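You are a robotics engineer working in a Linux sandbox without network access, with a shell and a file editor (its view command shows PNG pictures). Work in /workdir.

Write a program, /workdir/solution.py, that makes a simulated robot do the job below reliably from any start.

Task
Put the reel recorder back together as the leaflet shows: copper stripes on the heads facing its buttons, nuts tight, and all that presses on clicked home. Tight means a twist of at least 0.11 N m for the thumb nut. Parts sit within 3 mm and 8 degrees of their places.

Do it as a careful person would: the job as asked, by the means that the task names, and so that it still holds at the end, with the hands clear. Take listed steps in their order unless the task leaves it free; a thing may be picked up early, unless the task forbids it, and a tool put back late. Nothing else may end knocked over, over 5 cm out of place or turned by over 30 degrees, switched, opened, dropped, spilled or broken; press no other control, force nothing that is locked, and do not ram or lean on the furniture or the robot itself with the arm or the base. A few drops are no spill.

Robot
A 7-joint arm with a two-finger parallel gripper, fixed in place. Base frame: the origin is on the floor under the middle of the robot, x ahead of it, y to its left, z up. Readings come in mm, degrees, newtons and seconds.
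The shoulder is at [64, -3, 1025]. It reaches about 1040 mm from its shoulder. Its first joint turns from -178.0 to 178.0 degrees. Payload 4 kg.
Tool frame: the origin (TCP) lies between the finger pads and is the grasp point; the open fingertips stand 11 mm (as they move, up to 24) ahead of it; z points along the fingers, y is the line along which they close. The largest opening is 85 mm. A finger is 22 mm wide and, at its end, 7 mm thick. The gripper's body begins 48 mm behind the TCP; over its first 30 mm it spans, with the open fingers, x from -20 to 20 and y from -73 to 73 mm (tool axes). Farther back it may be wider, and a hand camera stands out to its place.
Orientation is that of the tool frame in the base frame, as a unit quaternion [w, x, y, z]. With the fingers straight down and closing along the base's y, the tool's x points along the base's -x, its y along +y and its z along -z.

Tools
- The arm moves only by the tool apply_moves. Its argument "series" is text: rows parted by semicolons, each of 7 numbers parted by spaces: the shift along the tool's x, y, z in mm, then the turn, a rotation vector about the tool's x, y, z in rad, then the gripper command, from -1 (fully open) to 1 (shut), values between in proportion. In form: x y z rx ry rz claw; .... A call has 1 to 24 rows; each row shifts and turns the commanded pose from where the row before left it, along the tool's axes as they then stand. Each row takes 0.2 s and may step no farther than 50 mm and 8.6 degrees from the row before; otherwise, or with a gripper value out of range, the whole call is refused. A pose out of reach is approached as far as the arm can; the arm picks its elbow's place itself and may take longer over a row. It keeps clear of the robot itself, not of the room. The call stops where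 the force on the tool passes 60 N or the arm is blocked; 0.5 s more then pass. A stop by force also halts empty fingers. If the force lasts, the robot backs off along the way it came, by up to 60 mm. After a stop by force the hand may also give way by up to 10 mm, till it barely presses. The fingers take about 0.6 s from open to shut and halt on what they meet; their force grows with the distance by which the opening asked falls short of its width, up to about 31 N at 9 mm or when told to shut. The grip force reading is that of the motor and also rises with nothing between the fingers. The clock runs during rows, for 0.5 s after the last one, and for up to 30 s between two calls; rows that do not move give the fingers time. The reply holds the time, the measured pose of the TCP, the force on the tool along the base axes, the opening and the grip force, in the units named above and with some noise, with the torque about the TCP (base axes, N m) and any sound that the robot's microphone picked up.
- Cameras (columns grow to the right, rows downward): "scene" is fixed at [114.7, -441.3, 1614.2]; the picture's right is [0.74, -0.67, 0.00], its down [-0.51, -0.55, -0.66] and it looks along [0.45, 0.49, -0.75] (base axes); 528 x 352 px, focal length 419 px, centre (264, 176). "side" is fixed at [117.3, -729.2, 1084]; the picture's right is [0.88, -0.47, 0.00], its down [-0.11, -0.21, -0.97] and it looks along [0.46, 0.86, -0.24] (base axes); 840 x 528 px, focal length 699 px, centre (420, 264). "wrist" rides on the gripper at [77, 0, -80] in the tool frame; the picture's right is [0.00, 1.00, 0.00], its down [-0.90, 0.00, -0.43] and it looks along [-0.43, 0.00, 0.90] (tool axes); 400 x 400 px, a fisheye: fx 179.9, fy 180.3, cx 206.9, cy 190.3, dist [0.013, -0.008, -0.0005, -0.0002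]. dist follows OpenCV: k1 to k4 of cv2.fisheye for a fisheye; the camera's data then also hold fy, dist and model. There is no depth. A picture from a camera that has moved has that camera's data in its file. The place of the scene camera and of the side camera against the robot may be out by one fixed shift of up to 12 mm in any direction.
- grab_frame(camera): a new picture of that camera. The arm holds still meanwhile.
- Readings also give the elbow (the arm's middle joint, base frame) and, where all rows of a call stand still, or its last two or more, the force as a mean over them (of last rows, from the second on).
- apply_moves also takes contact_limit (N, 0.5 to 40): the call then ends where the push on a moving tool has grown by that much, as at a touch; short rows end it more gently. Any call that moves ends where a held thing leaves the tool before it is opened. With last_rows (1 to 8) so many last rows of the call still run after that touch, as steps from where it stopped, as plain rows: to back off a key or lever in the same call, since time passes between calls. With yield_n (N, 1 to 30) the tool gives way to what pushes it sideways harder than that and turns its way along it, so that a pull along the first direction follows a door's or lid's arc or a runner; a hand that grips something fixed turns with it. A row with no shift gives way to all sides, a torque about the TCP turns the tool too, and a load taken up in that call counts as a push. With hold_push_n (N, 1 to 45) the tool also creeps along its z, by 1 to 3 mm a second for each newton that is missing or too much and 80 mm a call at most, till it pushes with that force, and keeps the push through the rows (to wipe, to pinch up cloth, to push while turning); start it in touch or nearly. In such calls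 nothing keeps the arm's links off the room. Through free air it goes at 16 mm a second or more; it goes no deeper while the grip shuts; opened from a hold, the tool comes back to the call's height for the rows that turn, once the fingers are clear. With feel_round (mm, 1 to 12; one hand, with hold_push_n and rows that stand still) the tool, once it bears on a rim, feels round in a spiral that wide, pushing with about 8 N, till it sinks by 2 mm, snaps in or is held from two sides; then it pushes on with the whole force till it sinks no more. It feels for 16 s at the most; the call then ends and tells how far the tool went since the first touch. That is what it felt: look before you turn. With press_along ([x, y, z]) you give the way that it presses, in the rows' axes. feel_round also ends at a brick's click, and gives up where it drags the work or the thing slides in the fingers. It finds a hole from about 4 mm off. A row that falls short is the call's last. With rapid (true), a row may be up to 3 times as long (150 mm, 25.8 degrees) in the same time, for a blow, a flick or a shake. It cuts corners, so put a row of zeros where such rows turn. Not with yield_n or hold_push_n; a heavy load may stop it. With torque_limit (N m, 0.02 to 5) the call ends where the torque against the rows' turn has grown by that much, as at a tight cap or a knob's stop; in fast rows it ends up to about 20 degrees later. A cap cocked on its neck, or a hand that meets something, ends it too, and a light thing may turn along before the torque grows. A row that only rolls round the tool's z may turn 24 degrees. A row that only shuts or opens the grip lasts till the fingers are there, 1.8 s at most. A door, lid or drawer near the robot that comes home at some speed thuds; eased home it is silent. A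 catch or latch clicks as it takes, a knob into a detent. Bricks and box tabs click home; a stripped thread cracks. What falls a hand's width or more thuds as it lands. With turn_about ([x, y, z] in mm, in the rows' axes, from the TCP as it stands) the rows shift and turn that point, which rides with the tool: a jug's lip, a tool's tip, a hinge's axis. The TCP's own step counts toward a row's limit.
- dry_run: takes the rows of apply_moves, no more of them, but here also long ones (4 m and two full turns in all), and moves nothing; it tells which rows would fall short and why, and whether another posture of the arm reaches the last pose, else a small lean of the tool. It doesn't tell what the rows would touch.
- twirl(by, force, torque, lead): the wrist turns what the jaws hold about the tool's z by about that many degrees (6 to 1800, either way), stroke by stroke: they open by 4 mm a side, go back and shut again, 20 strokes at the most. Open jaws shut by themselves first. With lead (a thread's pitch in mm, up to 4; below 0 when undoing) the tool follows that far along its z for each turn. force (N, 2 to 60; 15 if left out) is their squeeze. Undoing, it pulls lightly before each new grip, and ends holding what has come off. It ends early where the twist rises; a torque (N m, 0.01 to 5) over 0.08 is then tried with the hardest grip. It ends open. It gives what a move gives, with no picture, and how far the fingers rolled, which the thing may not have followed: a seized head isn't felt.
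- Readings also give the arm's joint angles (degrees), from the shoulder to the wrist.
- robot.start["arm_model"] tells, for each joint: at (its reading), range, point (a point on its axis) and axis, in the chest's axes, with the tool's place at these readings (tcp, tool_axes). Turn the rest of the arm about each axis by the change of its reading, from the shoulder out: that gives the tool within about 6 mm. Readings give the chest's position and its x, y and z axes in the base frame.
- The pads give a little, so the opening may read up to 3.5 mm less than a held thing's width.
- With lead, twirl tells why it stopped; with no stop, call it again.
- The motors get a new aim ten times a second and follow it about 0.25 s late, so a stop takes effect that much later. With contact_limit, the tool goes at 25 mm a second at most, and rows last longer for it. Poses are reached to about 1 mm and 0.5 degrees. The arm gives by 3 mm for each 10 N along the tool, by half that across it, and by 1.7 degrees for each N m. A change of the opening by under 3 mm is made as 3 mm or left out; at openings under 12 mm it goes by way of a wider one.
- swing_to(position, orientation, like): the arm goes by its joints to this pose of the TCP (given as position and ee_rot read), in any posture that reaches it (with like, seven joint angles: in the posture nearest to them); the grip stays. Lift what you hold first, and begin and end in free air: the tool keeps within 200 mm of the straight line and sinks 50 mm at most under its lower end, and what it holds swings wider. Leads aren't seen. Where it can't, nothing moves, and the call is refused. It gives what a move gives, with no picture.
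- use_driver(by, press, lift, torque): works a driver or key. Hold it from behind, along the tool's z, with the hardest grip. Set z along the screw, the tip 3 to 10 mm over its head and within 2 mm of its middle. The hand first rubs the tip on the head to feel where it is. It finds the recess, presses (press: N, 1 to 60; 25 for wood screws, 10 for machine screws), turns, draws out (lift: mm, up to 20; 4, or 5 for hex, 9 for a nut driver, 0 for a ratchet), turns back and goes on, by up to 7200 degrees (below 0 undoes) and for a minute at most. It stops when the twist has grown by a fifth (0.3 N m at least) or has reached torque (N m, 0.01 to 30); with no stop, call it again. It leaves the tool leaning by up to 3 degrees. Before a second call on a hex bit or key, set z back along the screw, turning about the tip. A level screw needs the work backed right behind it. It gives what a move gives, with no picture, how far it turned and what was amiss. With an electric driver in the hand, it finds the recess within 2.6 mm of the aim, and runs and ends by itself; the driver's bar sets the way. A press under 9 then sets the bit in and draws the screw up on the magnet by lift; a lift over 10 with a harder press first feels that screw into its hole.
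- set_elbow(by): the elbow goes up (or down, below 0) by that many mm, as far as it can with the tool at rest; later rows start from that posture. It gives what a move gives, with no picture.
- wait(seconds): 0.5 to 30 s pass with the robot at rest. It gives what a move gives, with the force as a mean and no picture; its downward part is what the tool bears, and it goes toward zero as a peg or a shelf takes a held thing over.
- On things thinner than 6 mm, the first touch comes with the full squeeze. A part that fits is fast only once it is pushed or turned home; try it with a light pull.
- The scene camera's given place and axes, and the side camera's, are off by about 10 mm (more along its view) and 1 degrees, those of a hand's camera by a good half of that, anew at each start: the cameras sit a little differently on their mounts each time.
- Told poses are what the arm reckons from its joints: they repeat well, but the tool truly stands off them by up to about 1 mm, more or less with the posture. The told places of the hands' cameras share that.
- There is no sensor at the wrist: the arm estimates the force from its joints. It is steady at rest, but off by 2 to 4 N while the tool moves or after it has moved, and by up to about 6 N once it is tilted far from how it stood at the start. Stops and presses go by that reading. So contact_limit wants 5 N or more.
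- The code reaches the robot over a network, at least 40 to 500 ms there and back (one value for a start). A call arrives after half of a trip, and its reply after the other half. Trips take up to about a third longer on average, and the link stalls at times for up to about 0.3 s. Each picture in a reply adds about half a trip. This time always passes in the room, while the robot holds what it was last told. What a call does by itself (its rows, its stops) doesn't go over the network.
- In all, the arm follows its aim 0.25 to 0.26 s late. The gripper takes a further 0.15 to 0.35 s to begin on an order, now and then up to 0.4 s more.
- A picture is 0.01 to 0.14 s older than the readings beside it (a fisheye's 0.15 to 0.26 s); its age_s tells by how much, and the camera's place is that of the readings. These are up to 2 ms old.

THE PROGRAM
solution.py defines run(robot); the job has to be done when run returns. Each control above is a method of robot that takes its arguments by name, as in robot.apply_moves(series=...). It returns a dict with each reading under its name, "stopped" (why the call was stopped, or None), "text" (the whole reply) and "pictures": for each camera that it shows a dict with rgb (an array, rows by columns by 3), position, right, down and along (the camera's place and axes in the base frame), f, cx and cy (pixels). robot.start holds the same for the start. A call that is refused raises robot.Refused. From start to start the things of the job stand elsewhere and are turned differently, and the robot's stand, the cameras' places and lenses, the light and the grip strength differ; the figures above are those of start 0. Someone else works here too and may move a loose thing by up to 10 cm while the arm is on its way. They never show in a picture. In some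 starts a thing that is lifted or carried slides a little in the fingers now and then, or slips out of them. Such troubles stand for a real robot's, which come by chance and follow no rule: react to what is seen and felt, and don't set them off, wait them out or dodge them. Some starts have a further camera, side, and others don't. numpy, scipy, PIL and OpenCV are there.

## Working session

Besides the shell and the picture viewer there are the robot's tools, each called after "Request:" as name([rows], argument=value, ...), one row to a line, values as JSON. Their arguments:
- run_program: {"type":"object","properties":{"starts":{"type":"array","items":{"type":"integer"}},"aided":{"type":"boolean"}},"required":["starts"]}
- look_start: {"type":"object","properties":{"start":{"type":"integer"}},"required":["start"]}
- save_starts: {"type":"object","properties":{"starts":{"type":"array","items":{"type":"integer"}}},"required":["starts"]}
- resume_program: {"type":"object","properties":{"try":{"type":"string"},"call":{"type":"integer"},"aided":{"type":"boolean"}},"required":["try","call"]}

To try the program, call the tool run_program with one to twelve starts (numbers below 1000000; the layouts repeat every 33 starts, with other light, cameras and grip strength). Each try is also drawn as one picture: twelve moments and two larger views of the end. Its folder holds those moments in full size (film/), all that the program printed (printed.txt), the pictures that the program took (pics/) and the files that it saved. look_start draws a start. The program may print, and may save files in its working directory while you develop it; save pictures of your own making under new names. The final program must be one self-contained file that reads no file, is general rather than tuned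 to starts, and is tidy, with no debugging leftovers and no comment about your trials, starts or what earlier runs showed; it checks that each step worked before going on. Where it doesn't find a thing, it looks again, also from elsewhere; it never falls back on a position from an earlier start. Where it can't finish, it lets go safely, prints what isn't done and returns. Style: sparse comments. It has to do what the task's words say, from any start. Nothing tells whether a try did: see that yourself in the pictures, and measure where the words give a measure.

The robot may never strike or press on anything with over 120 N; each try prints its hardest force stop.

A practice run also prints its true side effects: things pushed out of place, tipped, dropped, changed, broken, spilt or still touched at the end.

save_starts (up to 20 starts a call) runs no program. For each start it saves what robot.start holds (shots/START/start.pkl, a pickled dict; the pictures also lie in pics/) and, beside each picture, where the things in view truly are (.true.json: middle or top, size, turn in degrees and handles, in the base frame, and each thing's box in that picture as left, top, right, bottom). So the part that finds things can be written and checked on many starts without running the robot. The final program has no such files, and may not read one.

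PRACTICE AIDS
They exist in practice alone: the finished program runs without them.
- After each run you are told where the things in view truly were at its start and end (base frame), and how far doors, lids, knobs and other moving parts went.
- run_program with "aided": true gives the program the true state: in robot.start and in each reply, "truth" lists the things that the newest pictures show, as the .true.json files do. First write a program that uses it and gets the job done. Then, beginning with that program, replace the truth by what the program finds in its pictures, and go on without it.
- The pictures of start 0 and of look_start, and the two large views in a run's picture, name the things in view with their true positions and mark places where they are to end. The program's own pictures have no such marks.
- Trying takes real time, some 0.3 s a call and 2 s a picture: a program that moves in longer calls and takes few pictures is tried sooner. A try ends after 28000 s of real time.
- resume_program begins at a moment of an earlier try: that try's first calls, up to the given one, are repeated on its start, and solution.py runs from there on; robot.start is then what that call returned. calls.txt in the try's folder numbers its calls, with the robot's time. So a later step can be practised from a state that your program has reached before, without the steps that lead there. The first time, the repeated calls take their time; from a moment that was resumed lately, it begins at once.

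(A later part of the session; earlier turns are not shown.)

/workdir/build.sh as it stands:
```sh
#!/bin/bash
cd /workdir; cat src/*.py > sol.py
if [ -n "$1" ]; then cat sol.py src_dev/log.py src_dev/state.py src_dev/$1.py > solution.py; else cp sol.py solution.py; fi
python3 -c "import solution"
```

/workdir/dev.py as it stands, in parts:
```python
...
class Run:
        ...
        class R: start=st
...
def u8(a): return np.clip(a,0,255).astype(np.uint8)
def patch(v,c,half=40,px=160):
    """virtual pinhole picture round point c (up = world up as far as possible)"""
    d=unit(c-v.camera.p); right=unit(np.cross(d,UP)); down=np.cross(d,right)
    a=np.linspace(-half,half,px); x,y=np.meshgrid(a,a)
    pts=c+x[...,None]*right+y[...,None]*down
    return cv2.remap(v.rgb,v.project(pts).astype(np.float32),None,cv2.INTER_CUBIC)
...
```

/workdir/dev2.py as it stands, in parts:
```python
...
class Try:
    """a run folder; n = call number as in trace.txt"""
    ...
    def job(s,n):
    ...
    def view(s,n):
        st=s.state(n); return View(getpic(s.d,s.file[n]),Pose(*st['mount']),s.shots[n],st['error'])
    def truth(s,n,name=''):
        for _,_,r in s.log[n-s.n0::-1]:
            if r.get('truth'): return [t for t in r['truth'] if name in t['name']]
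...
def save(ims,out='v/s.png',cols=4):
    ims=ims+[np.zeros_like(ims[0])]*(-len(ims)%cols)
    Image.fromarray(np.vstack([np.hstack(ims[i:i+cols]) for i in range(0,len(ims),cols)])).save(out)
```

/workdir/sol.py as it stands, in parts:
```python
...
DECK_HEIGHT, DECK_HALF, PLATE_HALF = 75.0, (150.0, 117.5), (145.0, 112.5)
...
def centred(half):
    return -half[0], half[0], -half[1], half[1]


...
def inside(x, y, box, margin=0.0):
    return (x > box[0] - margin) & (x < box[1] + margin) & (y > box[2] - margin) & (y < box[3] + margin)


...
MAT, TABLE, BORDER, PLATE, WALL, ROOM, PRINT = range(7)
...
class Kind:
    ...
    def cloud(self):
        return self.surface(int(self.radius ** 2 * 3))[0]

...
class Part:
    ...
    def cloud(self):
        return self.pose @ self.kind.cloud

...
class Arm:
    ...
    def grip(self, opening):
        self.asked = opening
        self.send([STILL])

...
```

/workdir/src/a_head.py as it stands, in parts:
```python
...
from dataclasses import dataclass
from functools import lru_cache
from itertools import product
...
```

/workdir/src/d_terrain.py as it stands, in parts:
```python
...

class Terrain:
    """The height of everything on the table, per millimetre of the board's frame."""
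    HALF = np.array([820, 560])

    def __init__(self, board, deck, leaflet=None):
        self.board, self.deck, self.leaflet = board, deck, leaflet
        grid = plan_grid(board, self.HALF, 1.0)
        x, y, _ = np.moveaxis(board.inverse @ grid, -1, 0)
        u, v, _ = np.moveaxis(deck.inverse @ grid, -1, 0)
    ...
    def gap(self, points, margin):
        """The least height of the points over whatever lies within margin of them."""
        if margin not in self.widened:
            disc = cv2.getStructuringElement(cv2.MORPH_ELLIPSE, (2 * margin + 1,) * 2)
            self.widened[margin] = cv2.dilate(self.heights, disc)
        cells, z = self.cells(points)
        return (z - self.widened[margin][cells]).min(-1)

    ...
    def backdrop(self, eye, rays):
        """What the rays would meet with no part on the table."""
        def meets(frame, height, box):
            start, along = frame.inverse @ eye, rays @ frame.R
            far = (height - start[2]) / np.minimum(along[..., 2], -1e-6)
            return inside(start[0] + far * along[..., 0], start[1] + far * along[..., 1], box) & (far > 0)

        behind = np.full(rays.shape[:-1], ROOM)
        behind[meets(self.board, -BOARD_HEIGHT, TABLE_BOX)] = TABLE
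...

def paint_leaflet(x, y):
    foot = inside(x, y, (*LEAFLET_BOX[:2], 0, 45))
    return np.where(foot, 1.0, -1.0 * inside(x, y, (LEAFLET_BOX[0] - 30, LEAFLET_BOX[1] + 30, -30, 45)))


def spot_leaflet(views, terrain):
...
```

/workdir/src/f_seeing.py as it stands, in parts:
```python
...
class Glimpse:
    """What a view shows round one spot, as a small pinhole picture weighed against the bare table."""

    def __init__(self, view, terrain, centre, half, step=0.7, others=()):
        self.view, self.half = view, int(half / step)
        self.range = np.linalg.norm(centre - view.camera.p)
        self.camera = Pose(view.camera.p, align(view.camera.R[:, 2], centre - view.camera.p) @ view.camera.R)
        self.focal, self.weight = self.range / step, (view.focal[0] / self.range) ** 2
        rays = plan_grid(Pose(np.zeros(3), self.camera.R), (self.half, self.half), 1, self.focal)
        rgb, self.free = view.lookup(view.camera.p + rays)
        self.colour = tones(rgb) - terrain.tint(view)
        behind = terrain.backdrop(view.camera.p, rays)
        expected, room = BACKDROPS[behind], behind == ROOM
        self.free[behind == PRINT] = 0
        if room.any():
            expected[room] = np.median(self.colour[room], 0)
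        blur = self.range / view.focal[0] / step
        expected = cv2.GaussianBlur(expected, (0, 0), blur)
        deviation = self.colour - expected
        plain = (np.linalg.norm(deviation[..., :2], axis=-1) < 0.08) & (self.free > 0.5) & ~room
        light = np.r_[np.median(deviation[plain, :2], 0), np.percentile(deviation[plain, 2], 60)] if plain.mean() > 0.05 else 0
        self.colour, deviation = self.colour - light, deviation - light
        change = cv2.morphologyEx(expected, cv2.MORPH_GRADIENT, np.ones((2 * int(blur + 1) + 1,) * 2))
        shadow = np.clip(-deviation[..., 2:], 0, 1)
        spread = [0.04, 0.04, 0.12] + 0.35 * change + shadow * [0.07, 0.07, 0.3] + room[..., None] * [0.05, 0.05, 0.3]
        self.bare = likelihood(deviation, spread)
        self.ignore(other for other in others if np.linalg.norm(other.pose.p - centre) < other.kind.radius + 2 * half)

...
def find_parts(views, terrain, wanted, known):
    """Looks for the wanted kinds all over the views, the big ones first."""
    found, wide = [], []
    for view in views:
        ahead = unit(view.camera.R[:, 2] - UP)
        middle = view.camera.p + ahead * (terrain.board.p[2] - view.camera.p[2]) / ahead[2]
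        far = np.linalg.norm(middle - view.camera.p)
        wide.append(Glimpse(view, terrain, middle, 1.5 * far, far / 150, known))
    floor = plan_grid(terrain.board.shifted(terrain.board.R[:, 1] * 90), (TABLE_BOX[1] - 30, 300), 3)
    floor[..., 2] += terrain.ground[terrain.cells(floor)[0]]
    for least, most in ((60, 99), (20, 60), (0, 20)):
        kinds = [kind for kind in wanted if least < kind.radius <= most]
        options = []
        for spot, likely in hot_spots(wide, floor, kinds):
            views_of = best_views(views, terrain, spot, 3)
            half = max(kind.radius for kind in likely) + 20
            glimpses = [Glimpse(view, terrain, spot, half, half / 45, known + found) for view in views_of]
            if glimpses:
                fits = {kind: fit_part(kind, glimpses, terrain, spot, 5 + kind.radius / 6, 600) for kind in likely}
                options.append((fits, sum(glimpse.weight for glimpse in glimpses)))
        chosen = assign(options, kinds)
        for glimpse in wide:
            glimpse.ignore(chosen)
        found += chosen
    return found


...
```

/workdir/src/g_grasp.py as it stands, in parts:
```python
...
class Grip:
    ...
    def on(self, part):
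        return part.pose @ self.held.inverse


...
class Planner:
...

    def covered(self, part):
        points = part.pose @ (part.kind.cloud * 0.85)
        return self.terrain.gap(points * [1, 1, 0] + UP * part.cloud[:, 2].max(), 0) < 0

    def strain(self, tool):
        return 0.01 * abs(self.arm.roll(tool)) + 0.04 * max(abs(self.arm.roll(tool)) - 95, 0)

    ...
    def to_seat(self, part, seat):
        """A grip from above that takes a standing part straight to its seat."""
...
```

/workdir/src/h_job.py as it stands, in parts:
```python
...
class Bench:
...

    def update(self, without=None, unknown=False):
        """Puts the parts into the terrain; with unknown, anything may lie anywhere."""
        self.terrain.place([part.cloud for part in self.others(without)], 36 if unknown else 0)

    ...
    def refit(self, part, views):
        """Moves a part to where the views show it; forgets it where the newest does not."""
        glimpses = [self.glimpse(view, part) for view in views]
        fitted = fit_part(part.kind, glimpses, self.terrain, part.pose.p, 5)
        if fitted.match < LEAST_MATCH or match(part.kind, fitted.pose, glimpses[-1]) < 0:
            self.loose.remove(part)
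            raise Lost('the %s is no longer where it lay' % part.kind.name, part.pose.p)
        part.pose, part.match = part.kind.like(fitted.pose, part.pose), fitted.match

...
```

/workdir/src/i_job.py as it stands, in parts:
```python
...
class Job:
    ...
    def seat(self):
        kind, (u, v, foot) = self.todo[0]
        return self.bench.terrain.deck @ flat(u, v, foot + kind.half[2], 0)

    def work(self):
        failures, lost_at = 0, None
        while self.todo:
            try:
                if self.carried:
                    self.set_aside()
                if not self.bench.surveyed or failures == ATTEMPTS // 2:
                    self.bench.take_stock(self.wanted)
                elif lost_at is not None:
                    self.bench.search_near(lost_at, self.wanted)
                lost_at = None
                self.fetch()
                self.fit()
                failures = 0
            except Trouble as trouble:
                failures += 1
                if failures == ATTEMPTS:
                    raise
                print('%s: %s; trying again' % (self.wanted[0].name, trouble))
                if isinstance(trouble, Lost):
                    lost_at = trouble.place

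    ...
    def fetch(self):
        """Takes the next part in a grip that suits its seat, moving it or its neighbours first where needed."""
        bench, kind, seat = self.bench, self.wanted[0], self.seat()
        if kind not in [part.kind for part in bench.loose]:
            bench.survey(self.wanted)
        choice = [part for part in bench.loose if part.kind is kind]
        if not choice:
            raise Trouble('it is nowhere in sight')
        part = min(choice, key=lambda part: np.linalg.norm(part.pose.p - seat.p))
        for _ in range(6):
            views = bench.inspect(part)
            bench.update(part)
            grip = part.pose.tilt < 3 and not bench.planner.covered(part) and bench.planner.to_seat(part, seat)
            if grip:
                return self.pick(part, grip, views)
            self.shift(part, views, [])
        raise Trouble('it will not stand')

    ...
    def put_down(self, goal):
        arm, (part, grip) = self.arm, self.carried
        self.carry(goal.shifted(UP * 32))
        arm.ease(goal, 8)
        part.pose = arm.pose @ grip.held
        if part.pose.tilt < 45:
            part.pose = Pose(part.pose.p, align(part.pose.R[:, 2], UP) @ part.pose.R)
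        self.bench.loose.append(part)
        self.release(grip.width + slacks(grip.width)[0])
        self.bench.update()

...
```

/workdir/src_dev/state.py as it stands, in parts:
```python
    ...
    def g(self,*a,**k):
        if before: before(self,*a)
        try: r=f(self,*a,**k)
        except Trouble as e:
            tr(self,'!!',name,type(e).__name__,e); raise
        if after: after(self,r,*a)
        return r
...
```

View /workdir/v/s.png

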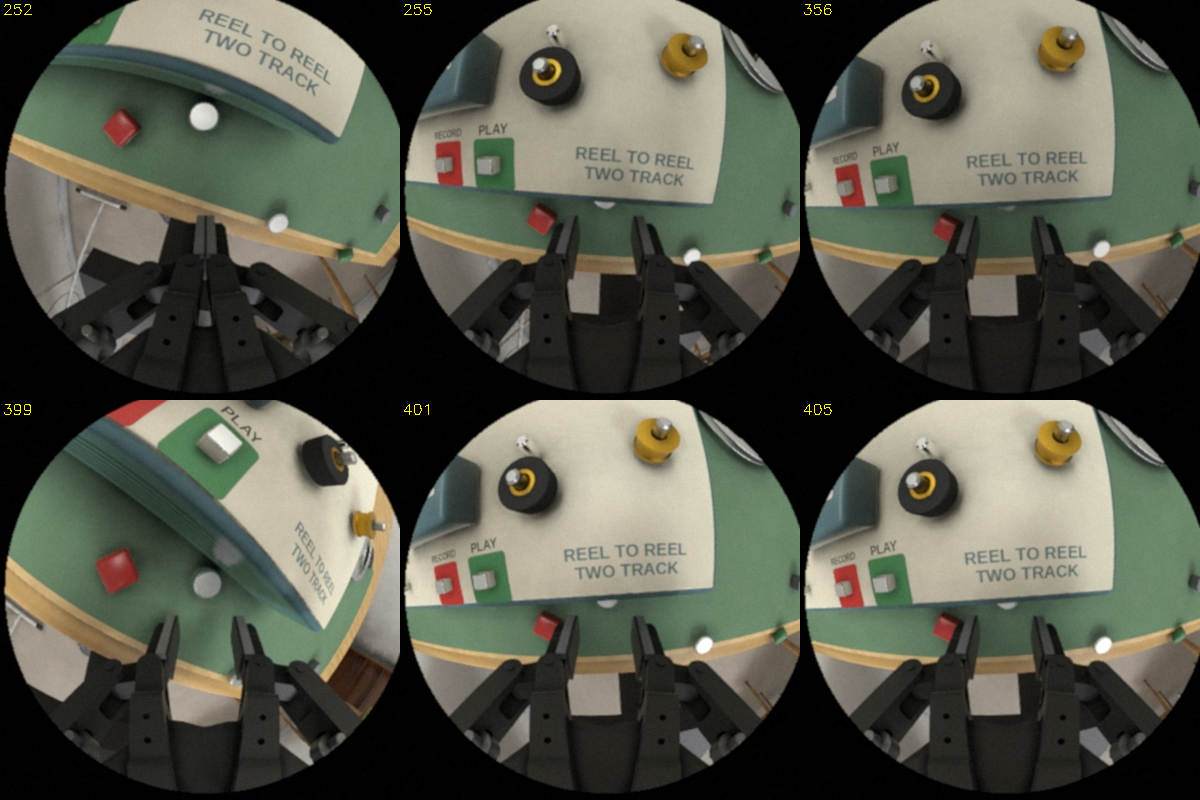

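```bash
cd /workdir
python3 - <<'E'
def sub(f,a,b,n=1):
    s=open(f).read(); assert a in s,(f,a); open(f,'w').write(s.replace(a,b,n))
f='src/d_terrain.py'
sub(f,'''        """The least height of the points over whatever lies within margin of them."""''',
'''        """The least height of the points over whatever lies within margin; a wide one allows for unseen parts."""''')
sub(f,"cv2.dilate(self.heights, disc)","cv2.dilate(np.maximum(self.heights, self.ground + 20 * (margin > 10)), disc)")
sub(f,'''        def meets(frame, height, box):
            start, along = frame.inverse @ eye, rays @ frame.R
            far = (height - start[2]) / np.minimum(along[..., 2], -1e-6)
            return inside(start[0] + far * along[..., 0], start[1] + far * along[..., 1], box) & (far > 0)

        behind''','''        meets = partial(crosses, eye, rays)
        behind''')
sub(f,'''class Terrain:''','''def crosses(eye, rays, frame, height, box):
    """Which rays pass through a level rectangle."""
    start, along = frame.inverse @ eye, rays @ frame.R
    far = (height - start[2]) / np.minimum(along[..., 2], -1e-6)
    return inside(start[0] + far * along[..., 0], start[1] + far * along[..., 1], box) & (far > 0)


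class Terrain:''')
sub(f,"> 0\n\n\n\ndef paint_leaflet","> 0\n\n\ndef paint_leaflet")
sub('src/a_head.py',"import lru_cache","import lru_cache, partial")
f='src/f_seeing.py'
sub(f,"""        self.free[behind == PRINT] = 0
""","""        self.free[behind == PRINT] = 0
        if centre[2] < terrain.deck.p[2] - 20:
            self.free[crosses(view.camera.p, rays, terrain.deck, 0, centred(np.add(DECK_HALF, 1)))] = 0
""")
sub(f,"""        middle = view.camera.p + ahead * (terrain.board.p[2] - view.camera.p[2]) / ahead[2]
        far = np.linalg.norm(middle - view.camera.p)
        wide.append(Glimpse(view, terrain, middle, 1.5 * far, far / 150, known))""",
"""        middle = view.camera.p + ahead * (terrain.board.p[2] - view.camera.p[2]) / ahead[2]
        far = np.linalg.norm(middle - view.camera.p)
        wide.append(Glimpse(view, terrain, middle, 1.5 * far, far / 150, known, wide=True))""")
sub(f,"step=0.7, others=()):","step, others, wide=False):")
sub(f,"        if centre[2] < terrain.deck.p[2] - 20:","        if not wide and centre[2] < terrain.deck.p[2] - 20:")
f='src/h_job.py'
sub(f,"glimpses[-1]) < 0:","glimpses[-1]) < -0.3:")
sub(f,'''    def update(self''','''    def covered(self, part):
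        return any(other.cloud[:, 2].min() > part.pose.p[2] and
                   np.linalg.norm((other.cloud - part.pose.p)[:, :2], axis=1).min() < part.kind.radius + 2
                   for other in self.loose)

    def update(self''')
f='src/g_grasp.py'
s=open(f).read(); i=s.index("    def covered("); j=s.index("    def strain("); open(f,'w').write(s[:i]+s[j:])
f='src/i_job.py'
sub(f,"bench.planner.covered","bench.covered",9)
sub(f,"""            part.pose = arm.pose @ grip.held
        self.clasp""","""            part.pose, arm.asked = arm.pose @ grip.held, 0
        self.clasp""")
sub(f,"            except Trouble as trouble:\n                failures","            except (Trouble, self.arm.robot.Refused) as trouble:\n                failures")
E
./build.sh full && python3 - <<'E'
from dev2 import *
t=Try('015_start14',209)
for ns in ([246,249,252,255],[399,401],[403,405]):
    j=t.job(ns[-1]); b=j.bench; p=min(b.loose,key=lambda p:np.linalg.norm(p.pose.p-[440,91,755]))
    b.refit(p,[t.view(n) for n in ns]); print(p.pose.p,p.pose.tilt,p.match)
    b.update(p); g=b.planner.to_seat(p,j.seat()); print(g and (g.held.p,g.on(p).R[:,0],g.opening))
E
```

```text
[439.51  91.13 755.25] 5.3318147119265075e-06 2.123014343013675
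None
[439.35  91.79 755.12] 5.853177225625916e-06 1.6582115400396487
None
[440.14  91.6  755.12] 5.853177225625916e-06 2.2826105617337444
None
```

Request:
run_program(starts=[14,5,2,24], aided=true)

```text
start 14: the program ran to its end; ended at 1500 s after 516 calls; force stops 0; side effects: none; picture: runs/016_start14/film.png
truly, at the start (base frame, mm): reel recorder deck middle [573.0, 177.0, 804.0], turned -90.0 degrees; reel table middle [718.0, 605.0, 754.0], turned -22.0 degrees; full tape reel middle [640.0, 432.0, 767.0], turned -90.0 degrees; guide roller middle [350.0, 390.0, 746.0], turned 54.0 degrees; reel table middle [690.0, -186.0, 754.0], turned -77.0 degrees; empty tape reel middle [636.0, -78.0, 767.0], turned -90.0 degrees; guide roller middle [421.0, -112.0, 755.0], turned 118.0 degrees; pinch roller middle [437.0, -267.0, 755.0], turned 159.0 degrees; reel keeper middle [380.0, 578.0, 759.0], turned 133.0 degrees; control knob middle [375.0, 531.0, 757.0], turned -174.0 degrees; reel keeper middle [436.0, -169.0, 759.0], turned 24.0 degrees; control knob middle [410.0, 624.0, 757.0], turned 155.0 degrees; thumb nut middle [350.0, 324.0, 746.0], turned 37.0 degrees; thumb nut middle [377.0, -7.0, 755.0], turned 109.0 degrees; thumb nut middle [401.0, 100.0, 755.0], turned 63.0 degrees; erase head middle [549.0, 470.0, 759.0], turned 52.0 degrees
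truly, at the end (base frame, mm): reel recorder deck middle [574.0, 178.0, 804.0], turned -90.0 degrees; reel table middle [619.0, 248.0, 829.0], turned -24.0 degrees; full tape reel middle [620.0, 248.0, 840.0], turned -87.0 degrees; guide roller middle [531.0, 293.0, 834.0], turned 85.0 degrees; reel table middle [619.0, 107.0, 829.0], turned -47.0 degrees; empty tape reel middle [619.0, 108.0, 840.0], turned -92.0 degrees; guide roller middle [529.0, 63.0, 834.0], turned 148.0 degrees; pinch roller middle [513.0, 119.0, 834.0], turned -157.0 degrees; reel keeper middle [619.0, 247.0, 857.0], turned 106.0 degrees; control knob middle [479.0, 296.0, 833.0], turned 152.0 degrees; reel keeper middle [618.0, 107.0, 857.0], turned 46.0 degrees; control knob middle [479.0, 251.0, 833.0], turned 132.0 degrees; thumb nut middle [531.0, 293.0, 847.0], turned 156.0 degrees; thumb nut middle [513.0, 118.0, 847.0], turned -137.0 degrees; thumb nut middle [530.0, 63.0, 847.0], turned 142.0 degrees; erase head middle [524.0, 211.0, 834.0], turned -90.0 degrees
The recorder is together.
real 2435 s, in calls 2378 s

start 5: the program ran to its end; ended at 1639 s after 591 calls; force stops 0; side effects: none; picture: runs/016_start5/film.png
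truly, at the start (base frame, mm): reel recorder deck middle [420.0, 0.0, 804.0], turned -90.0 degrees; reel table middle [486.0, 303.0, 754.0], turned 98.0 degrees; full tape reel middle [485.0, 255.0, 767.0], turned -90.0 degrees; guide roller middle [197.0, 187.0, 746.0], turned -27.0 degrees; reel table middle [492.0, -457.0, 754.0], turned -58.0 degrees; empty tape reel middle [485.0, -255.0, 767.0], turned -90.0 degrees; guide roller middle [199.0, -141.0, 746.0], turned 161.0 degrees; pinch roller middle [383.0, -301.0, 755.0], turned -1.0 degrees; reel keeper middle [196.0, 365.0, 750.0], turned -138.0 degrees; control knob middle [331.0, 371.0, 757.0], turned -117.0 degrees; reel keeper middle [239.0, -168.0, 759.0], turned -36.0 degrees; control knob middle [200.0, 130.0, 753.0], turned 53.0 degrees; thumb nut middle [418.0, 475.0, 746.0], turned 131.0 degrees; thumb nut middle [220.0, -236.0, 755.0], turned 43.0 degrees; thumb nut middle [306.0, -410.0, 755.0], turned 147.0 degrees; erase head middle [291.0, 430.0, 759.0], turned -34.0 degrees
truly, at the end (base frame, mm): reel recorder deck middle [420.0, 0.0, 804.0], turned -90.0 degrees; full tape reel middle [465.0, 70.0, 840.0], turned -87.0 degrees; guide roller middle [377.0, 115.0, 834.0], turned 8.0 degrees; reel table middle [465.0, -70.0, 829.0], turned -27.0 degrees; empty tape reel middle [465.0, -70.0, 840.0], turned -81.0 degrees; guide roller middle [377.0, -116.0, 834.0], turned -37.0 degrees; pinch roller middle [360.0, -60.0, 834.0], turned 30.0 degrees; reel keeper middle [465.0, -70.0, 857.0], turned 141.0 degrees; control knob middle [325.0, 73.0, 833.0], turned -160.0 degrees; reel keeper middle [465.0, 70.0, 857.0], turned 17.0 degrees; control knob middle [325.0, 118.0, 833.0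], turned 52.0 degrees; thumb nut middle [377.0, 115.0, 847.0], turned 173.0 degrees; thumb nut middle [377.0, -115.0, 847.0], turned 178.0 degrees; thumb nut middle [360.0, -60.0, 847.0], turned -78.0 degrees; erase head middle [370.0, 33.0, 834.0], turned -90.0 degrees; play head middle [370.0, -3.0, 834.0], turned -90.0 degrees
play head: stopped in row 11: the held thing left the tool; the commanded pose is now the measured one; trying again
play head: it slipped out of the fingers; trying again
guide roller: the grip on the guide roller failed; trying again
The recorder is together.
real 2358 s, in calls 2308 s

start 2: the program ran to its end; ended at 664 s after 353 calls; force stops 0; side effects: none; picture: runs/016_start2/film.png
truly, at the start (base frame, mm): reel recorder deck middle [672.0, 119.0, 804.0], turned -90.0 degrees; reel table middle [712.0, 554.0, 754.0], turned 135.0 degrees; full tape reel middle [738.0, 374.0, 767.0], turned -90.0 degrees; guide roller middle [550.0, 533.0, 755.0], turned 64.0 degrees; reel table middle [705.0, -314.0, 754.0], turned -107.0 degrees; empty tape reel middle [736.0, -136.0, 767.0], turned -90.0 degrees; guide roller middle [448.0, -102.0, 748.0], turned 83.0 degrees; pinch roller middle [451.0, -25.0, 751.0], turned -176.0 degrees; reel keeper middle [484.0, 500.0, 759.0], turned -52.0 degrees; control knob middle [564.0, 471.0, 757.0], turned -54.0 degrees; reel keeper middle [487.0, -245.0, 759.0], turned 58.0 degrees; control knob middle [529.0, 311.0, 757.0], turned -42.0 degrees; thumb nut middle [449.0, 419.0, 751.0], turned -90.0 degrees; thumb nut middle [574.0, -331.0, 755.0], turned 125.0 degrees; thumb nut middle [646.0, -116.0, 755.0], turned 6.0 degrees; erase head middle [607.0,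 555.0, 759.0], turned 84.0 degrees
truly, at the end (base frame, mm): reel recorder deck middle [672.0, 119.0, 804.0], turned -90.0 degrees; reel table middle [712.0, 554.0, 754.0], turned 135.0 degrees; full tape reel middle [738.0, 374.0, 767.0], turned -90.0 degrees; guide roller middle [630.0, 235.0, 834.0], turned 38.0 degrees; reel table middle [705.0, -314.0, 754.0], turned -107.0 degrees; empty tape reel middle [736.0, -136.0, 767.0], turned -90.0 degrees; guide roller middle [629.0, 4.0, 834.0], turned -68.0 degrees; pinch roller middle [612.0, 59.0, 834.0], turned 171.0 degrees; reel keeper middle [484.0, 500.0, 759.0], turned -52.0 degrees; control knob middle [564.0, 471.0, 757.0], turned -54.0 degrees; reel keeper middle [487.0, -245.0, 759.0], turned 58.0 degrees; control knob middle [529.0, 311.0, 757.0], turned -42.0 degrees; thumb nut middle [449.0, 419.0, 751.0], turned -90.0 degrees; thumb nut middle [574.0, -331.0, 755.0], turned 125.0 degrees; thumb nut middle [647.0, -116.0, 755.0], turned 6.0 degrees; erase head middle [622.0, 152.0, 834.0], turned -90.0 degrees
thumb nut: the thumb nut lies otherwise than it seemed; trying again
thumb nut: the thumb nut lies otherwise than it seemed; trying again
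thumb nut: the thumb nut lies otherwise than it seemed; trying again
thumb nut: the thumb nut lies otherwise than it seemed; trying again
thumb nut: the thumb nut lies otherwise than it seemed; trying again
thumb nut: the thumb nut lies otherwise than it seemed; trying again
thumb nut: the thumb nut lies otherwise than it seemed; trying again
thumb nut: the thumb nut lies otherwise than it seemed; trying again
thumb nut: the thumb nut lies otherwise than it seemed; trying again
Stopped at the thumb nut: the thumb nut lies otherwise than it seemed. Not fitted: thumb nut, thumb nut, thumb nut, reel table, reel table, full reel, empty reel, reel keeper, reel keeper, red cap, green cap, knob, knob.
real 660 s, in calls 594 s

start 24: the program ran to its end; ended at 1612 s after 547 calls; force stops 0; side effects: none; picture: runs/016_start24/film.png
truly, at the start (base frame, mm): reel recorder deck middle [400.0, -269.0, 804.0], turned -136.0 degrees; reel table middle [790.0, 8.0, 751.0], turned 43.0 degrees; full tape reel middle [628.0, -137.0, 767.0], turned -136.0 degrees; guide roller middle [475.0, 59.0, 755.0], turned 93.0 degrees; reel table middle [148.0, -685.0, 751.0], turned -15.0 degrees; empty tape reel middle [263.0, -494.0, 767.0], turned -136.0 degrees; guide roller middle [25.0, -532.0, 755.0], turned 155.0 degrees; pinch roller middle [228.0, -172.0, 755.0], turned -120.0 degrees; reel keeper middle [477.0, -74.0, 759.0], turned -100.0 degrees; control knob middle [369.0, -24.0, 757.0], turned -6.0 degrees; reel keeper middle [198.0, -344.0, 759.0], turned -48.0 degrees; control knob middle [506.0, 92.0, 757.0], turned 110.0 degrees; thumb nut middle [630.0, 187.0, 746.0], turned 34.0 degrees; thumb nut middle [179.0, -263.0, 755.0],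 turned -88.0 degrees; thumb nut middle [-3.0, -511.0, 755.0], turned 42.0 degrees; erase head middle [470.0, -20.0, 759.0], turned 45.0 degrees
truly, at the end (base frame, mm): reel recorder deck middle [401.0, -270.0, 804.0], turned -136.0 degrees; reel table middle [483.0, -253.0, 829.0], turned -32.0 degrees; full tape reel middle [482.0, -253.0, 840.0], turned -132.0 degrees; guide roller middle [453.0, -158.0, 834.0], turned 61.0 degrees; reel table middle [382.0, -351.0, 829.0], turned 74.0 degrees; empty tape reel middle [382.0, -351.0, 840.0], turned -134.0 degrees; guide roller middle [288.0, -319.0, 834.0], turned 169.0 degrees; pinch roller middle [315.0, -268.0, 834.0], turned -120.0 degrees; reel keeper middle [482.0, -253.0, 857.0], turned -154.0 degrees; control knob middle [418.0, -119.0, 833.0], turned -12.0 degrees; reel keeper middle [382.0, -351.0, 857.0], turned 24.0 degrees; control knob middle [386.0, -151.0, 833.0], turned 60.0 degrees; thumb nut middle [316.0, -269.0, 847.0], turned 60.0 degrees; thumb nut middle [453.0, -159.0, 847.0], turned 54.0 degrees; thumb nut middle [288.0, -319.0, 847.0], turned 178.0 degrees; erase head middle [389.0, -211.0, 834.0], turned -136.0 degrees
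erase head: the erase head is no longer where it lay; trying again
The recorder is together.
real 2394 s, in calls 2336 s
```

```bash
cd /workdir
cp sol.py sol_v1.py; grep -v refit runs/016_start5/trace.txt | cut -c1-150; tail -22 runs/016_start2/trace.txt | cut -c1-150
```

```text
27 calibrated [-3.9  1.9  5.5  0.4  0.6 -0.8 -0.1  0.8 -0.5 -0.2] [4.203e+02 5.000e-01 8.231e+02] -89.68
58 search 10 views; missing [] min match 1.05
58 == fetch erase head real 94
67 picked erase head p[290.4 431.  758.1] tilt 0 yaw -39 m 1.53 w 18.4 held [ 0.   0.  16.8] pitch 0
69 hover shift [ 0.7 -0.3] w 18.0
71   touch h 6.4 click False
72   entered True h -0.9 [-0.9  1.2] click True F [-2. -0. 10.]
75 == fetch play head real 179
84 picked play head p[362.6 313.5 758.1] tilt 0 yaw 137 m 1.47 w 18.0 held [ 0.   0.  16.8] pitch 0
85 !! hover Trouble stopped in row 11: the held thing left the tool; the commanded pose is now the measured one
85 !! fit Trouble stopped in row 11: the held thing left the tool; the commanded pose is now the measured one
86 !! set_aside Lost it slipped out of the fingers
94 search 3 views; missing [] min match 1.26
94 == fetch play head real 204
103 picked play head p[365.2 244.1 758.1] tilt 0 yaw 166 m 1.55 w 18.0 held [ 0.   0.  16.8] pitch 0
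105 hover shift [0.4 0.1] w 18.0
107   touch h 8.4 click False
108   entered True h -1.7 [-0.1 -1.1] click True F [-2.  0. 10.]
111 == fetch head cover real 287
119 picked head cover p[288.2 193.  761.1] tilt 0 yaw 164 m 2.38 w 36.0 held [ 0.   0.  15.5] pitch 0
121 hover shift [ 0.8 -0.3] w 36.0
123   touch h 7.9 click False
124   entered True h 0.8 [-0.4 -0.5] click True F [-3. -0.  9.]
127 == fetch guide roller real 344
143 !! pick Trouble the grip on the guide roller failed
143 !! fetch Trouble the grip on the guide roller failed
143 == fetch guide roller real 363
156 picked guide roller p[199.2 190.9 745.1] tilt 0 yaw -0 m 1.76 w 16.8 held [ 3.  0. 22.] pitch -10
162 put down at [347. 293. 777.]
170 picked guide roller p[346.8 292.3 754.1] tilt 0 yaw 60 m 1.97 w 18.0 held [ 0.   0.  19.8] pitch 0
172 hover shift [0.1 0.1] w 18.0
174   touch h 0.6 click False
174   entered True h 0.6 [0.6 0.1] click False F [-1.  0.  1.]
181   proud 0.1 click False
181 == fetch guide roller real 420
196 picked guide roller p[ 199.7 -141.1  745.1] tilt 0 yaw -0 m 1.55 w 16.8 held [-6.  0. 22.] pitch 20
202 put down at [ 281. -338.  777.]
211 picked guide roller p[ 282.3 -340.4  754.1] tilt 0 yaw 120 m 1.99 w 16.8 held [ 0.   0.  19.8] pitch 0
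213 hover shift [-0.7 -0.4] w 16.8
215   touch h -0.1 click False
215   entered True h -0.1 [ 0.4 -0.7] click False F [-1.  0.  2.]
222   proud 0.1 click False
222 == fetch pinch roller real 480
230 picked pinch roller p[ 383.6 -301.2  754.1] tilt 0 yaw -0 m 1.61 w 24.0 held [ 0.   0.  19.5] pitch 0
232 hover shift [-0. -0.] w 24.0
234   touch h -0.5 click False
234   entered True h -0.5 [-0.5  0.3] click False F [-2. -0.  4.]
241   proud 0.1 click False
241 == fetch thumb nut real 509
255 picked thumb nut p[418.2 475.2 745.1] tilt 0 yaw -110 m 2.17 w 22.1 held [-3.   0.  20.4] pitch 0
260 put down at [420. 391. 775.]
268 picked thumb nut p[418.7 388.9 754.1] tilt 0 yaw -135 m 2.09 w 21.6 held [ 0.   0.  19.7] pitch 0
270 hover shift [0.8 0.1] w 21.6
272   touch h 6.1 click False
274   entered True h 5.6 [ 0.3 -1.1] click False F [-1. -1.  0.]
277   tighten True the twist at the wrist rose to the torque asked for
284   proud 0.3 click False
284 == fetch thumb nut real 953
299 picked thumb nut p[ 220.4 -236.7  754.1] tilt 0 yaw -114 m 1.95 w 21.6 held [ 0.   0.  19.7] pitch 0
302 hover shift [-0.1 -0.5] w 21.6
304   touch h 6.0 click False
306   entered True h 5.6 [-0.4 -0.3] click False F [-3. -0.  1.]
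309   tighten True the twist at the wrist rose to the torque asked for
317   proud 0.2 click False
317 == fetch thumb nut real 1346
327 picked thumb nut p[ 306.4 -410.4  754.1] tilt 0 yaw 107 m 2.05 w 21.6 held [ 0.   0.  22.1] pitch 0
330 hover shift [-0.1 -0. ] w 21.6
332   touch h 4.6 click False
334   entered True h 4.1 [ 0.  -0.2] click False F [-1.  0.  0.]
337   tighten True the twist at the wrist rose to the torque asked for
344   proud 0.2 click False
344 == fetch reel table real 1735
355 picked full reel p[485.9 255.3 766.1] tilt 0 yaw -90 m 2.31 w 55.9 held [ 0.   0.  15.5] pitch 0
360 put down at [363. 269. 770.]
368 picked reel table p[486.8 303.7 753.1] tilt 0 yaw -0 m 2.31 w 43.9 held [ 0.   0.  18.1] pitch 0
371 hover shift [ 0.9 -0.6] w 43.9
373   touch h 1.0 click False
373   entered True h 1.0 [0.5 0.6] click False F [-1.  0.  2.]
381   proud 0.3 click False
381 == fetch reel table real 1798
396 picked reel table p[ 492.3 -456.7  753.1] tilt 0 yaw 0 m 2.25 w 45.6 held [ 0.   0.  18.1] pitch 0
398 hover shift [-0.4 -0.9] w 45.6
400   touch h 0.4 click False
400   entered True h 0.4 [0.2 0.3] click False F [-2. -0.  2.]
407   proud 0.3 click False
407 == fetch full reel real 1843
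415 picked full reel p[362.9 269.7 754.1] tilt 0 yaw -78 m 2.20 w 56.4 held [ 0.   0.  14.8] pitch 0
417 hover shift [ 0.8 -0.3] w 56.4
419   touch h 0.1 click False
419   entered True h 0.1 [ 0.5 -0.1] click False F [-2.  0.  5.]
426   proud 0.2 click False
426 == fetch empty reel real 1879
434 picked empty reel p[ 484.9 -255.   766.1] tilt 0 yaw -88 m 2.65 w 44.9 held [ 0.   0.  17.3] pitch 0
436 hover shift [ 0.1 -0.3] w 42.8
438   touch h 0.3 click False
438   entered True h 0.3 [-0.4 -0.1] click False F [-1.  0.  1.]
445   proud 0.1 click False
445 == fetch reel keeper real 1918
453 picked reel keeper p[ 238.7 -167.7  758.1] tilt 0 yaw 67 m 2.06 w 17.6 held [ 0.   0.  23.4] pitch -10
459 put down at [ 284. -351.  782.]
467 picked reel keeper p[ 283.2 -347.4  758.1] tilt 0 yaw 45 m 2.26 w 17.6 held [ 0.   0.  16.7] pitch 0
469 hover shift [0.8 0.3] w 17.6
471   touch h 13.4 click False
472   entered True h 0.6 [-0.4 -1.2] click True F [-1. -0.  8.]
475 == fetch reel keeper real 1993
488 picked reel keeper p[195.9 365.7 749.1] tilt 0 yaw -143 m 2.12 w 17.2 held [ 0.   0.  24.4] pitch 0
490 hover shift [ 0.1 -0.3] w 17.2
492   touch h 2.7 click False
493   entered True h 2.4 [-0.8 -1.4] click False F [-3.  0.  9.]
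501   proud 0.4 click True
501 == fetch red cap real 2070
509 picked red cap p[ 330.4 -270.5  755.1] tilt 0 yaw 83 m 2.15 w 23.2 held [ 0.   0.  18.6] pitch 0
511 hover shift [0.5 0.1] w 22.8
513   touch h 7.3 click False
514   entered True h 0.5 [-0.9  0.3] click True F [-2. -1.  8.]
517 == fetch green cap real 2123
525 picked green cap p[ 405.4 -355.   755.1] tilt 0 yaw 156 m 1.07 w 22.8 held [ 0.   0.  26.3] pitch 0
527 hover shift [0.1 0.2] w 22.8
529   touch h 7.8 click False
530   entered False h 7.7 [ 0.2 -1.5] click False F [-2.  0.  9.]
533 hover shift [0.2 0.4] w 22.8
535   touch h 1.4 click False
536   entered True h 0.2 [-0.   1.2] click True F [-2. -1.  9.]
539 == fetch knob real 2219
553 picked knob p[198.6 130.6 751.4] tilt 25 yaw 146 m 1.92 w 24.0 held [ 0.   0.  24.7] pitch -40
558 put down at [369. 301. 776.]
566 picked knob p[355.4 294.1 756.6] tilt 0 yaw 165 m 2.32 w 23.6 held [ 0.  0. 17.] pitch 0
568 hover shift [0.3 1.2] w 23.6
570   touch h 10.8 click False
571   entered True h 0.7 [ 0.8 -1.3] click True F [-3.  0.  9.]
574 == fetch knob real 2307
582 picked knob p[331.3 371.8 756.6] tilt 0 yaw -32 m 2.37 w 24.0 held [ 0.  0. 17.] pitch 0
584 hover shift [0.9 0.3] w 24.0
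586   touch h 2.2 click False
587   entered True h 0.8 [0.5 0.1] click True F [-2. -0.  9.]
336 !! pick Trouble the thumb nut lies otherwise than it seemed
336 !! fetch Trouble the thumb nut lies otherwise than it seemed
336 == fetch thumb nut real 643
338   refit 1 thumb nut p[440.5 420.1 744.9] tilt 0 yaw 91 m 0.80
340   refit 2 thumb nut p[448.9 419.9 749.8] tilt 90 yaw 85 m 0.98
340 !! pick Trouble the thumb nut lies otherwise than it seemed
340 !! fetch Trouble the thumb nut lies otherwise than it seemed
340 == fetch thumb nut real 647
342   refit 1 thumb nut p[440.1 420.2 744.9] tilt 0 yaw 91 m 0.85
344   refit 2 thumb nut p[448.2 420.1 749.8] tilt 90 yaw 84 m 0.93
344 !! pick Trouble the thumb nut lies otherwise than it seemed
344 !! fetch Trouble the thumb nut lies otherwise than it seemed
344 == fetch thumb nut real 651
346   refit 1 thumb nut p[440.1 420.2 744.9] tilt 0 yaw 91 m 0.75
348   refit 2 thumb nut p[448.7 420.  749.8] tilt 90 yaw 85 m 0.90
348 !! pick Trouble the thumb nut lies otherwise than it seemed
348 !! fetch Trouble the thumb nut lies otherwise than it seemed
348 == fetch thumb nut real 655
350   refit 1 thumb nut p[439.6 419.8 744.9] tilt 0 yaw 91 m 0.66
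352   refit 2 thumb nut p[448.9 420.1 749.8] tilt 90 yaw 87 m 0.85
352 !! pick Trouble the thumb nut lies otherwise than it seemed
352 !! fetch Trouble the thumb nut lies otherwise than it seemed
```

View /workdir/runs/016_start5/film.png

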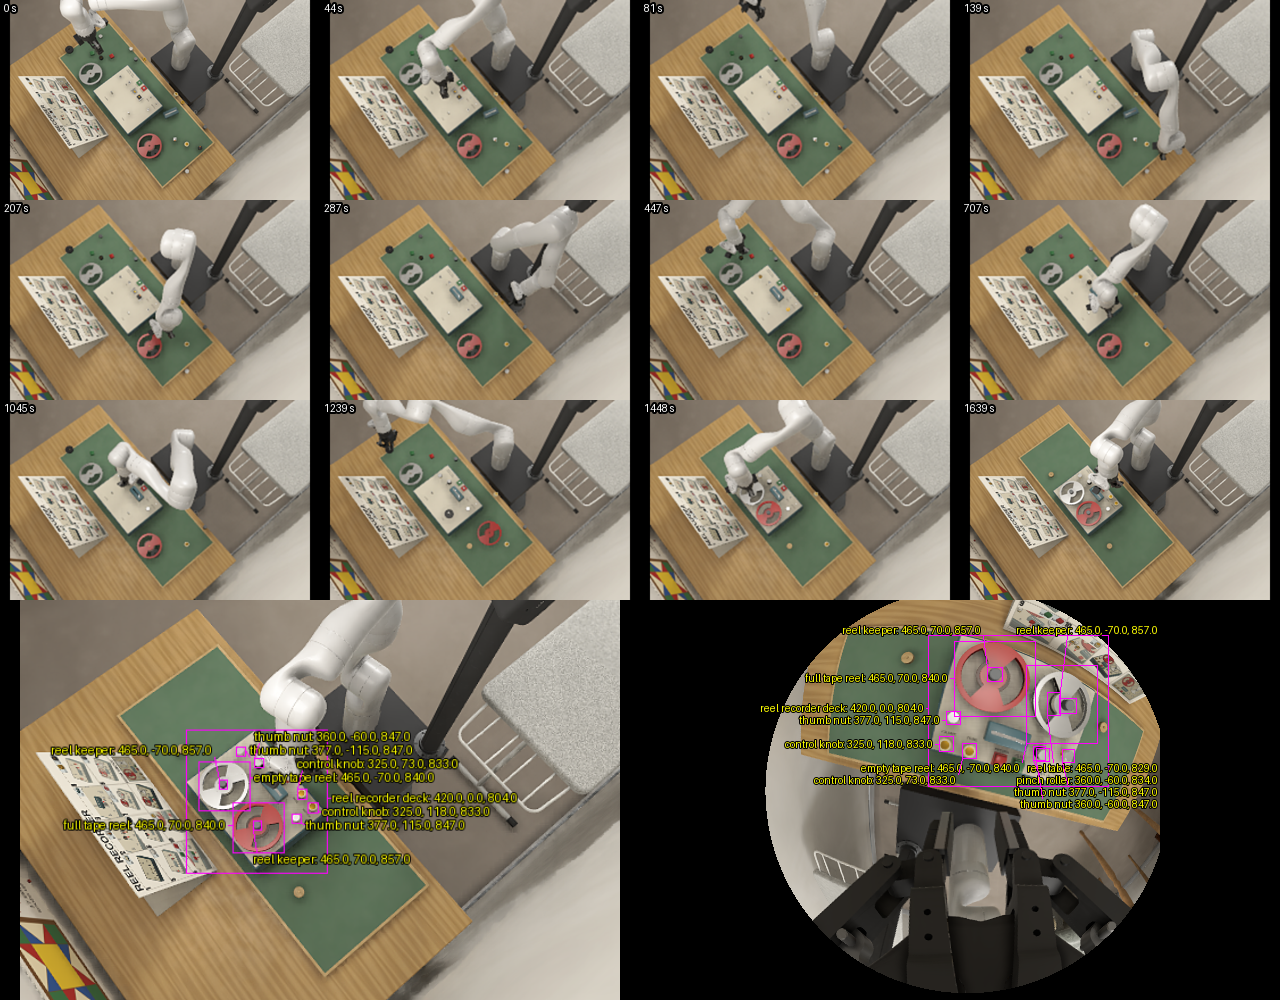

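```bash
cd /workdir && python3 - <<'E'
from dev2 import *
t=Try('016_start5')
last=None
for n in range(426,591):
    x=t.truth(n,'empty')
    if x and (x[0]['yaw'],x[0]['centre'])!=last: last=(x[0]['yaw'],x[0]['centre']); print(n,last,x[0]['tilt'],end=' | ')
print(); print([n for n in t.shots if 340<n<375 or 127<n<145],len(t.file),min(t.file))
ims=[]
for n in [n for n in t.shots if 360<n<366]: ims.append(u8(patch(t.view(n),np.array([485,255,758.]),45,260)))
for n in [n for n in t.shots if 127<n<143][-2:]: ims.append(u8(patch(t.view(n),np.array([197,187,746.]),35,260)))
t2=Try('016_start2')
for n in (338,340,350,352): ims.append(u8(patch(t2.view(n),np.array([449,419,751.]),35,260)))
save(ims,'v/s.png',4)
E
sed -n 136,143p runs/016_start5/calls_full.txt | cut -c1-200; sed -n 1,400p runs/016_start5/trace.txt | awk '$1>127 && $1<157' | cut -c1-140
```

```text
426 (-90.0, [485.0, -255.0, 767.0]) 0 | 434 (-90.0, [485.0, -255.0, 781.0]) 0 | 435 (-81.0, [465.0, -69.0, 879.0]) 0 | 437 (-81.0, [466.0, -70.0, 877.0]) 0 | 438 (-81.0, [465.0, -70.0, 840.0]) 0 | 
[129, 131, 133, 136, 346, 348, 351, 362, 364, 371] 115 4
136 grab_frame {'camera': 'wrist'}
137 apply_moves {'series': 2} t 294.7 p [202.7, 187.2, 797.7] F [-0.2, 1.0, 0.5] w 31.9 j [31, 26, -15, 137, 0, 23, -45]   
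138 apply_moves {'series': 8, 'contact_limit': 10} t 297.0 p [198.3, 187.9, 766.8] F [-0.9, 1.5, 0.7] w 31.9 j [33, 33, -14, 139, 0, 15, -45]   
139 apply_moves {'series': 1} t 298.4 p [198.3, 187.9, 766.9] F [-0.9, 1.5, 0.9] w 16.8 j [33, 33, -14, 139, 0, 15, -45]   
140 apply_moves {'series': 4, 'contact_limit': 15} t 300.0 p [198.1, 187.6, 780.9] F [-0.4, 0.1, -0.8] w 0.0 j [32, 30, -14, 138, 0, 19, -45]  stopped in row 4: the held thing left the tool; the comma
141 apply_moves {'series': 1} t 301.5 p [198.1, 187.6, 780.9] F [-0.4, 0.1, -0.8] w 31.9 j [32, 30, -14, 138, 0, 19, -45]   
142 apply_moves {'series': 4, 'contact_limit': 10} t 303.1 p [200.6, 187.7, 792.5] F [-0.9, 0.3, -1.0] w 31.9 j [31, 28, -15, 137, 0, 22, -45]   
143 apply_moves {'series': 2} t 304.2 p [204.9, 186.9, 817.4] F [-0.7, 0.0, -0.5] w 31.9 j [29, 23, -16, 136, -1, 28, -43]   
129   refit 1 guide roller p[197.7 187.2 745.1] tilt 0 yaw -0 m 1.84
131   refit 2 guide roller p[197.1 187.5 745.1] tilt 0 yaw -0 m 1.85
133   refit 3 guide roller p[197.3 187.5 745.1] tilt 0 yaw -0 m 1.95
136   refit 4 guide roller p[197.  187.5 745.1] tilt 0 yaw -0 m 1.92
143 !! pick Trouble the grip on the guide roller failed
143 !! fetch Trouble the grip on the guide roller failed
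143 == fetch guide roller real 363
145   refit 1 guide roller p[200.  190.6 745.1] tilt 0 yaw -0 m 1.88
147   refit 2 guide roller p[199.2 190.9 745.1] tilt 0 yaw -0 m 1.70
149   refit 3 guide roller p[199.4 190.9 745.1] tilt 0 yaw -0 m 1.81
152   refit 4 guide roller p[199.2 190.9 745.1] tilt 0 yaw -0 m 1.76
156 picked guide roller p[199.2 190.9 745.1] tilt 0 yaw -0 m 1.76 w 16.8 held [ 3.  0. 22.] pitch -10
```

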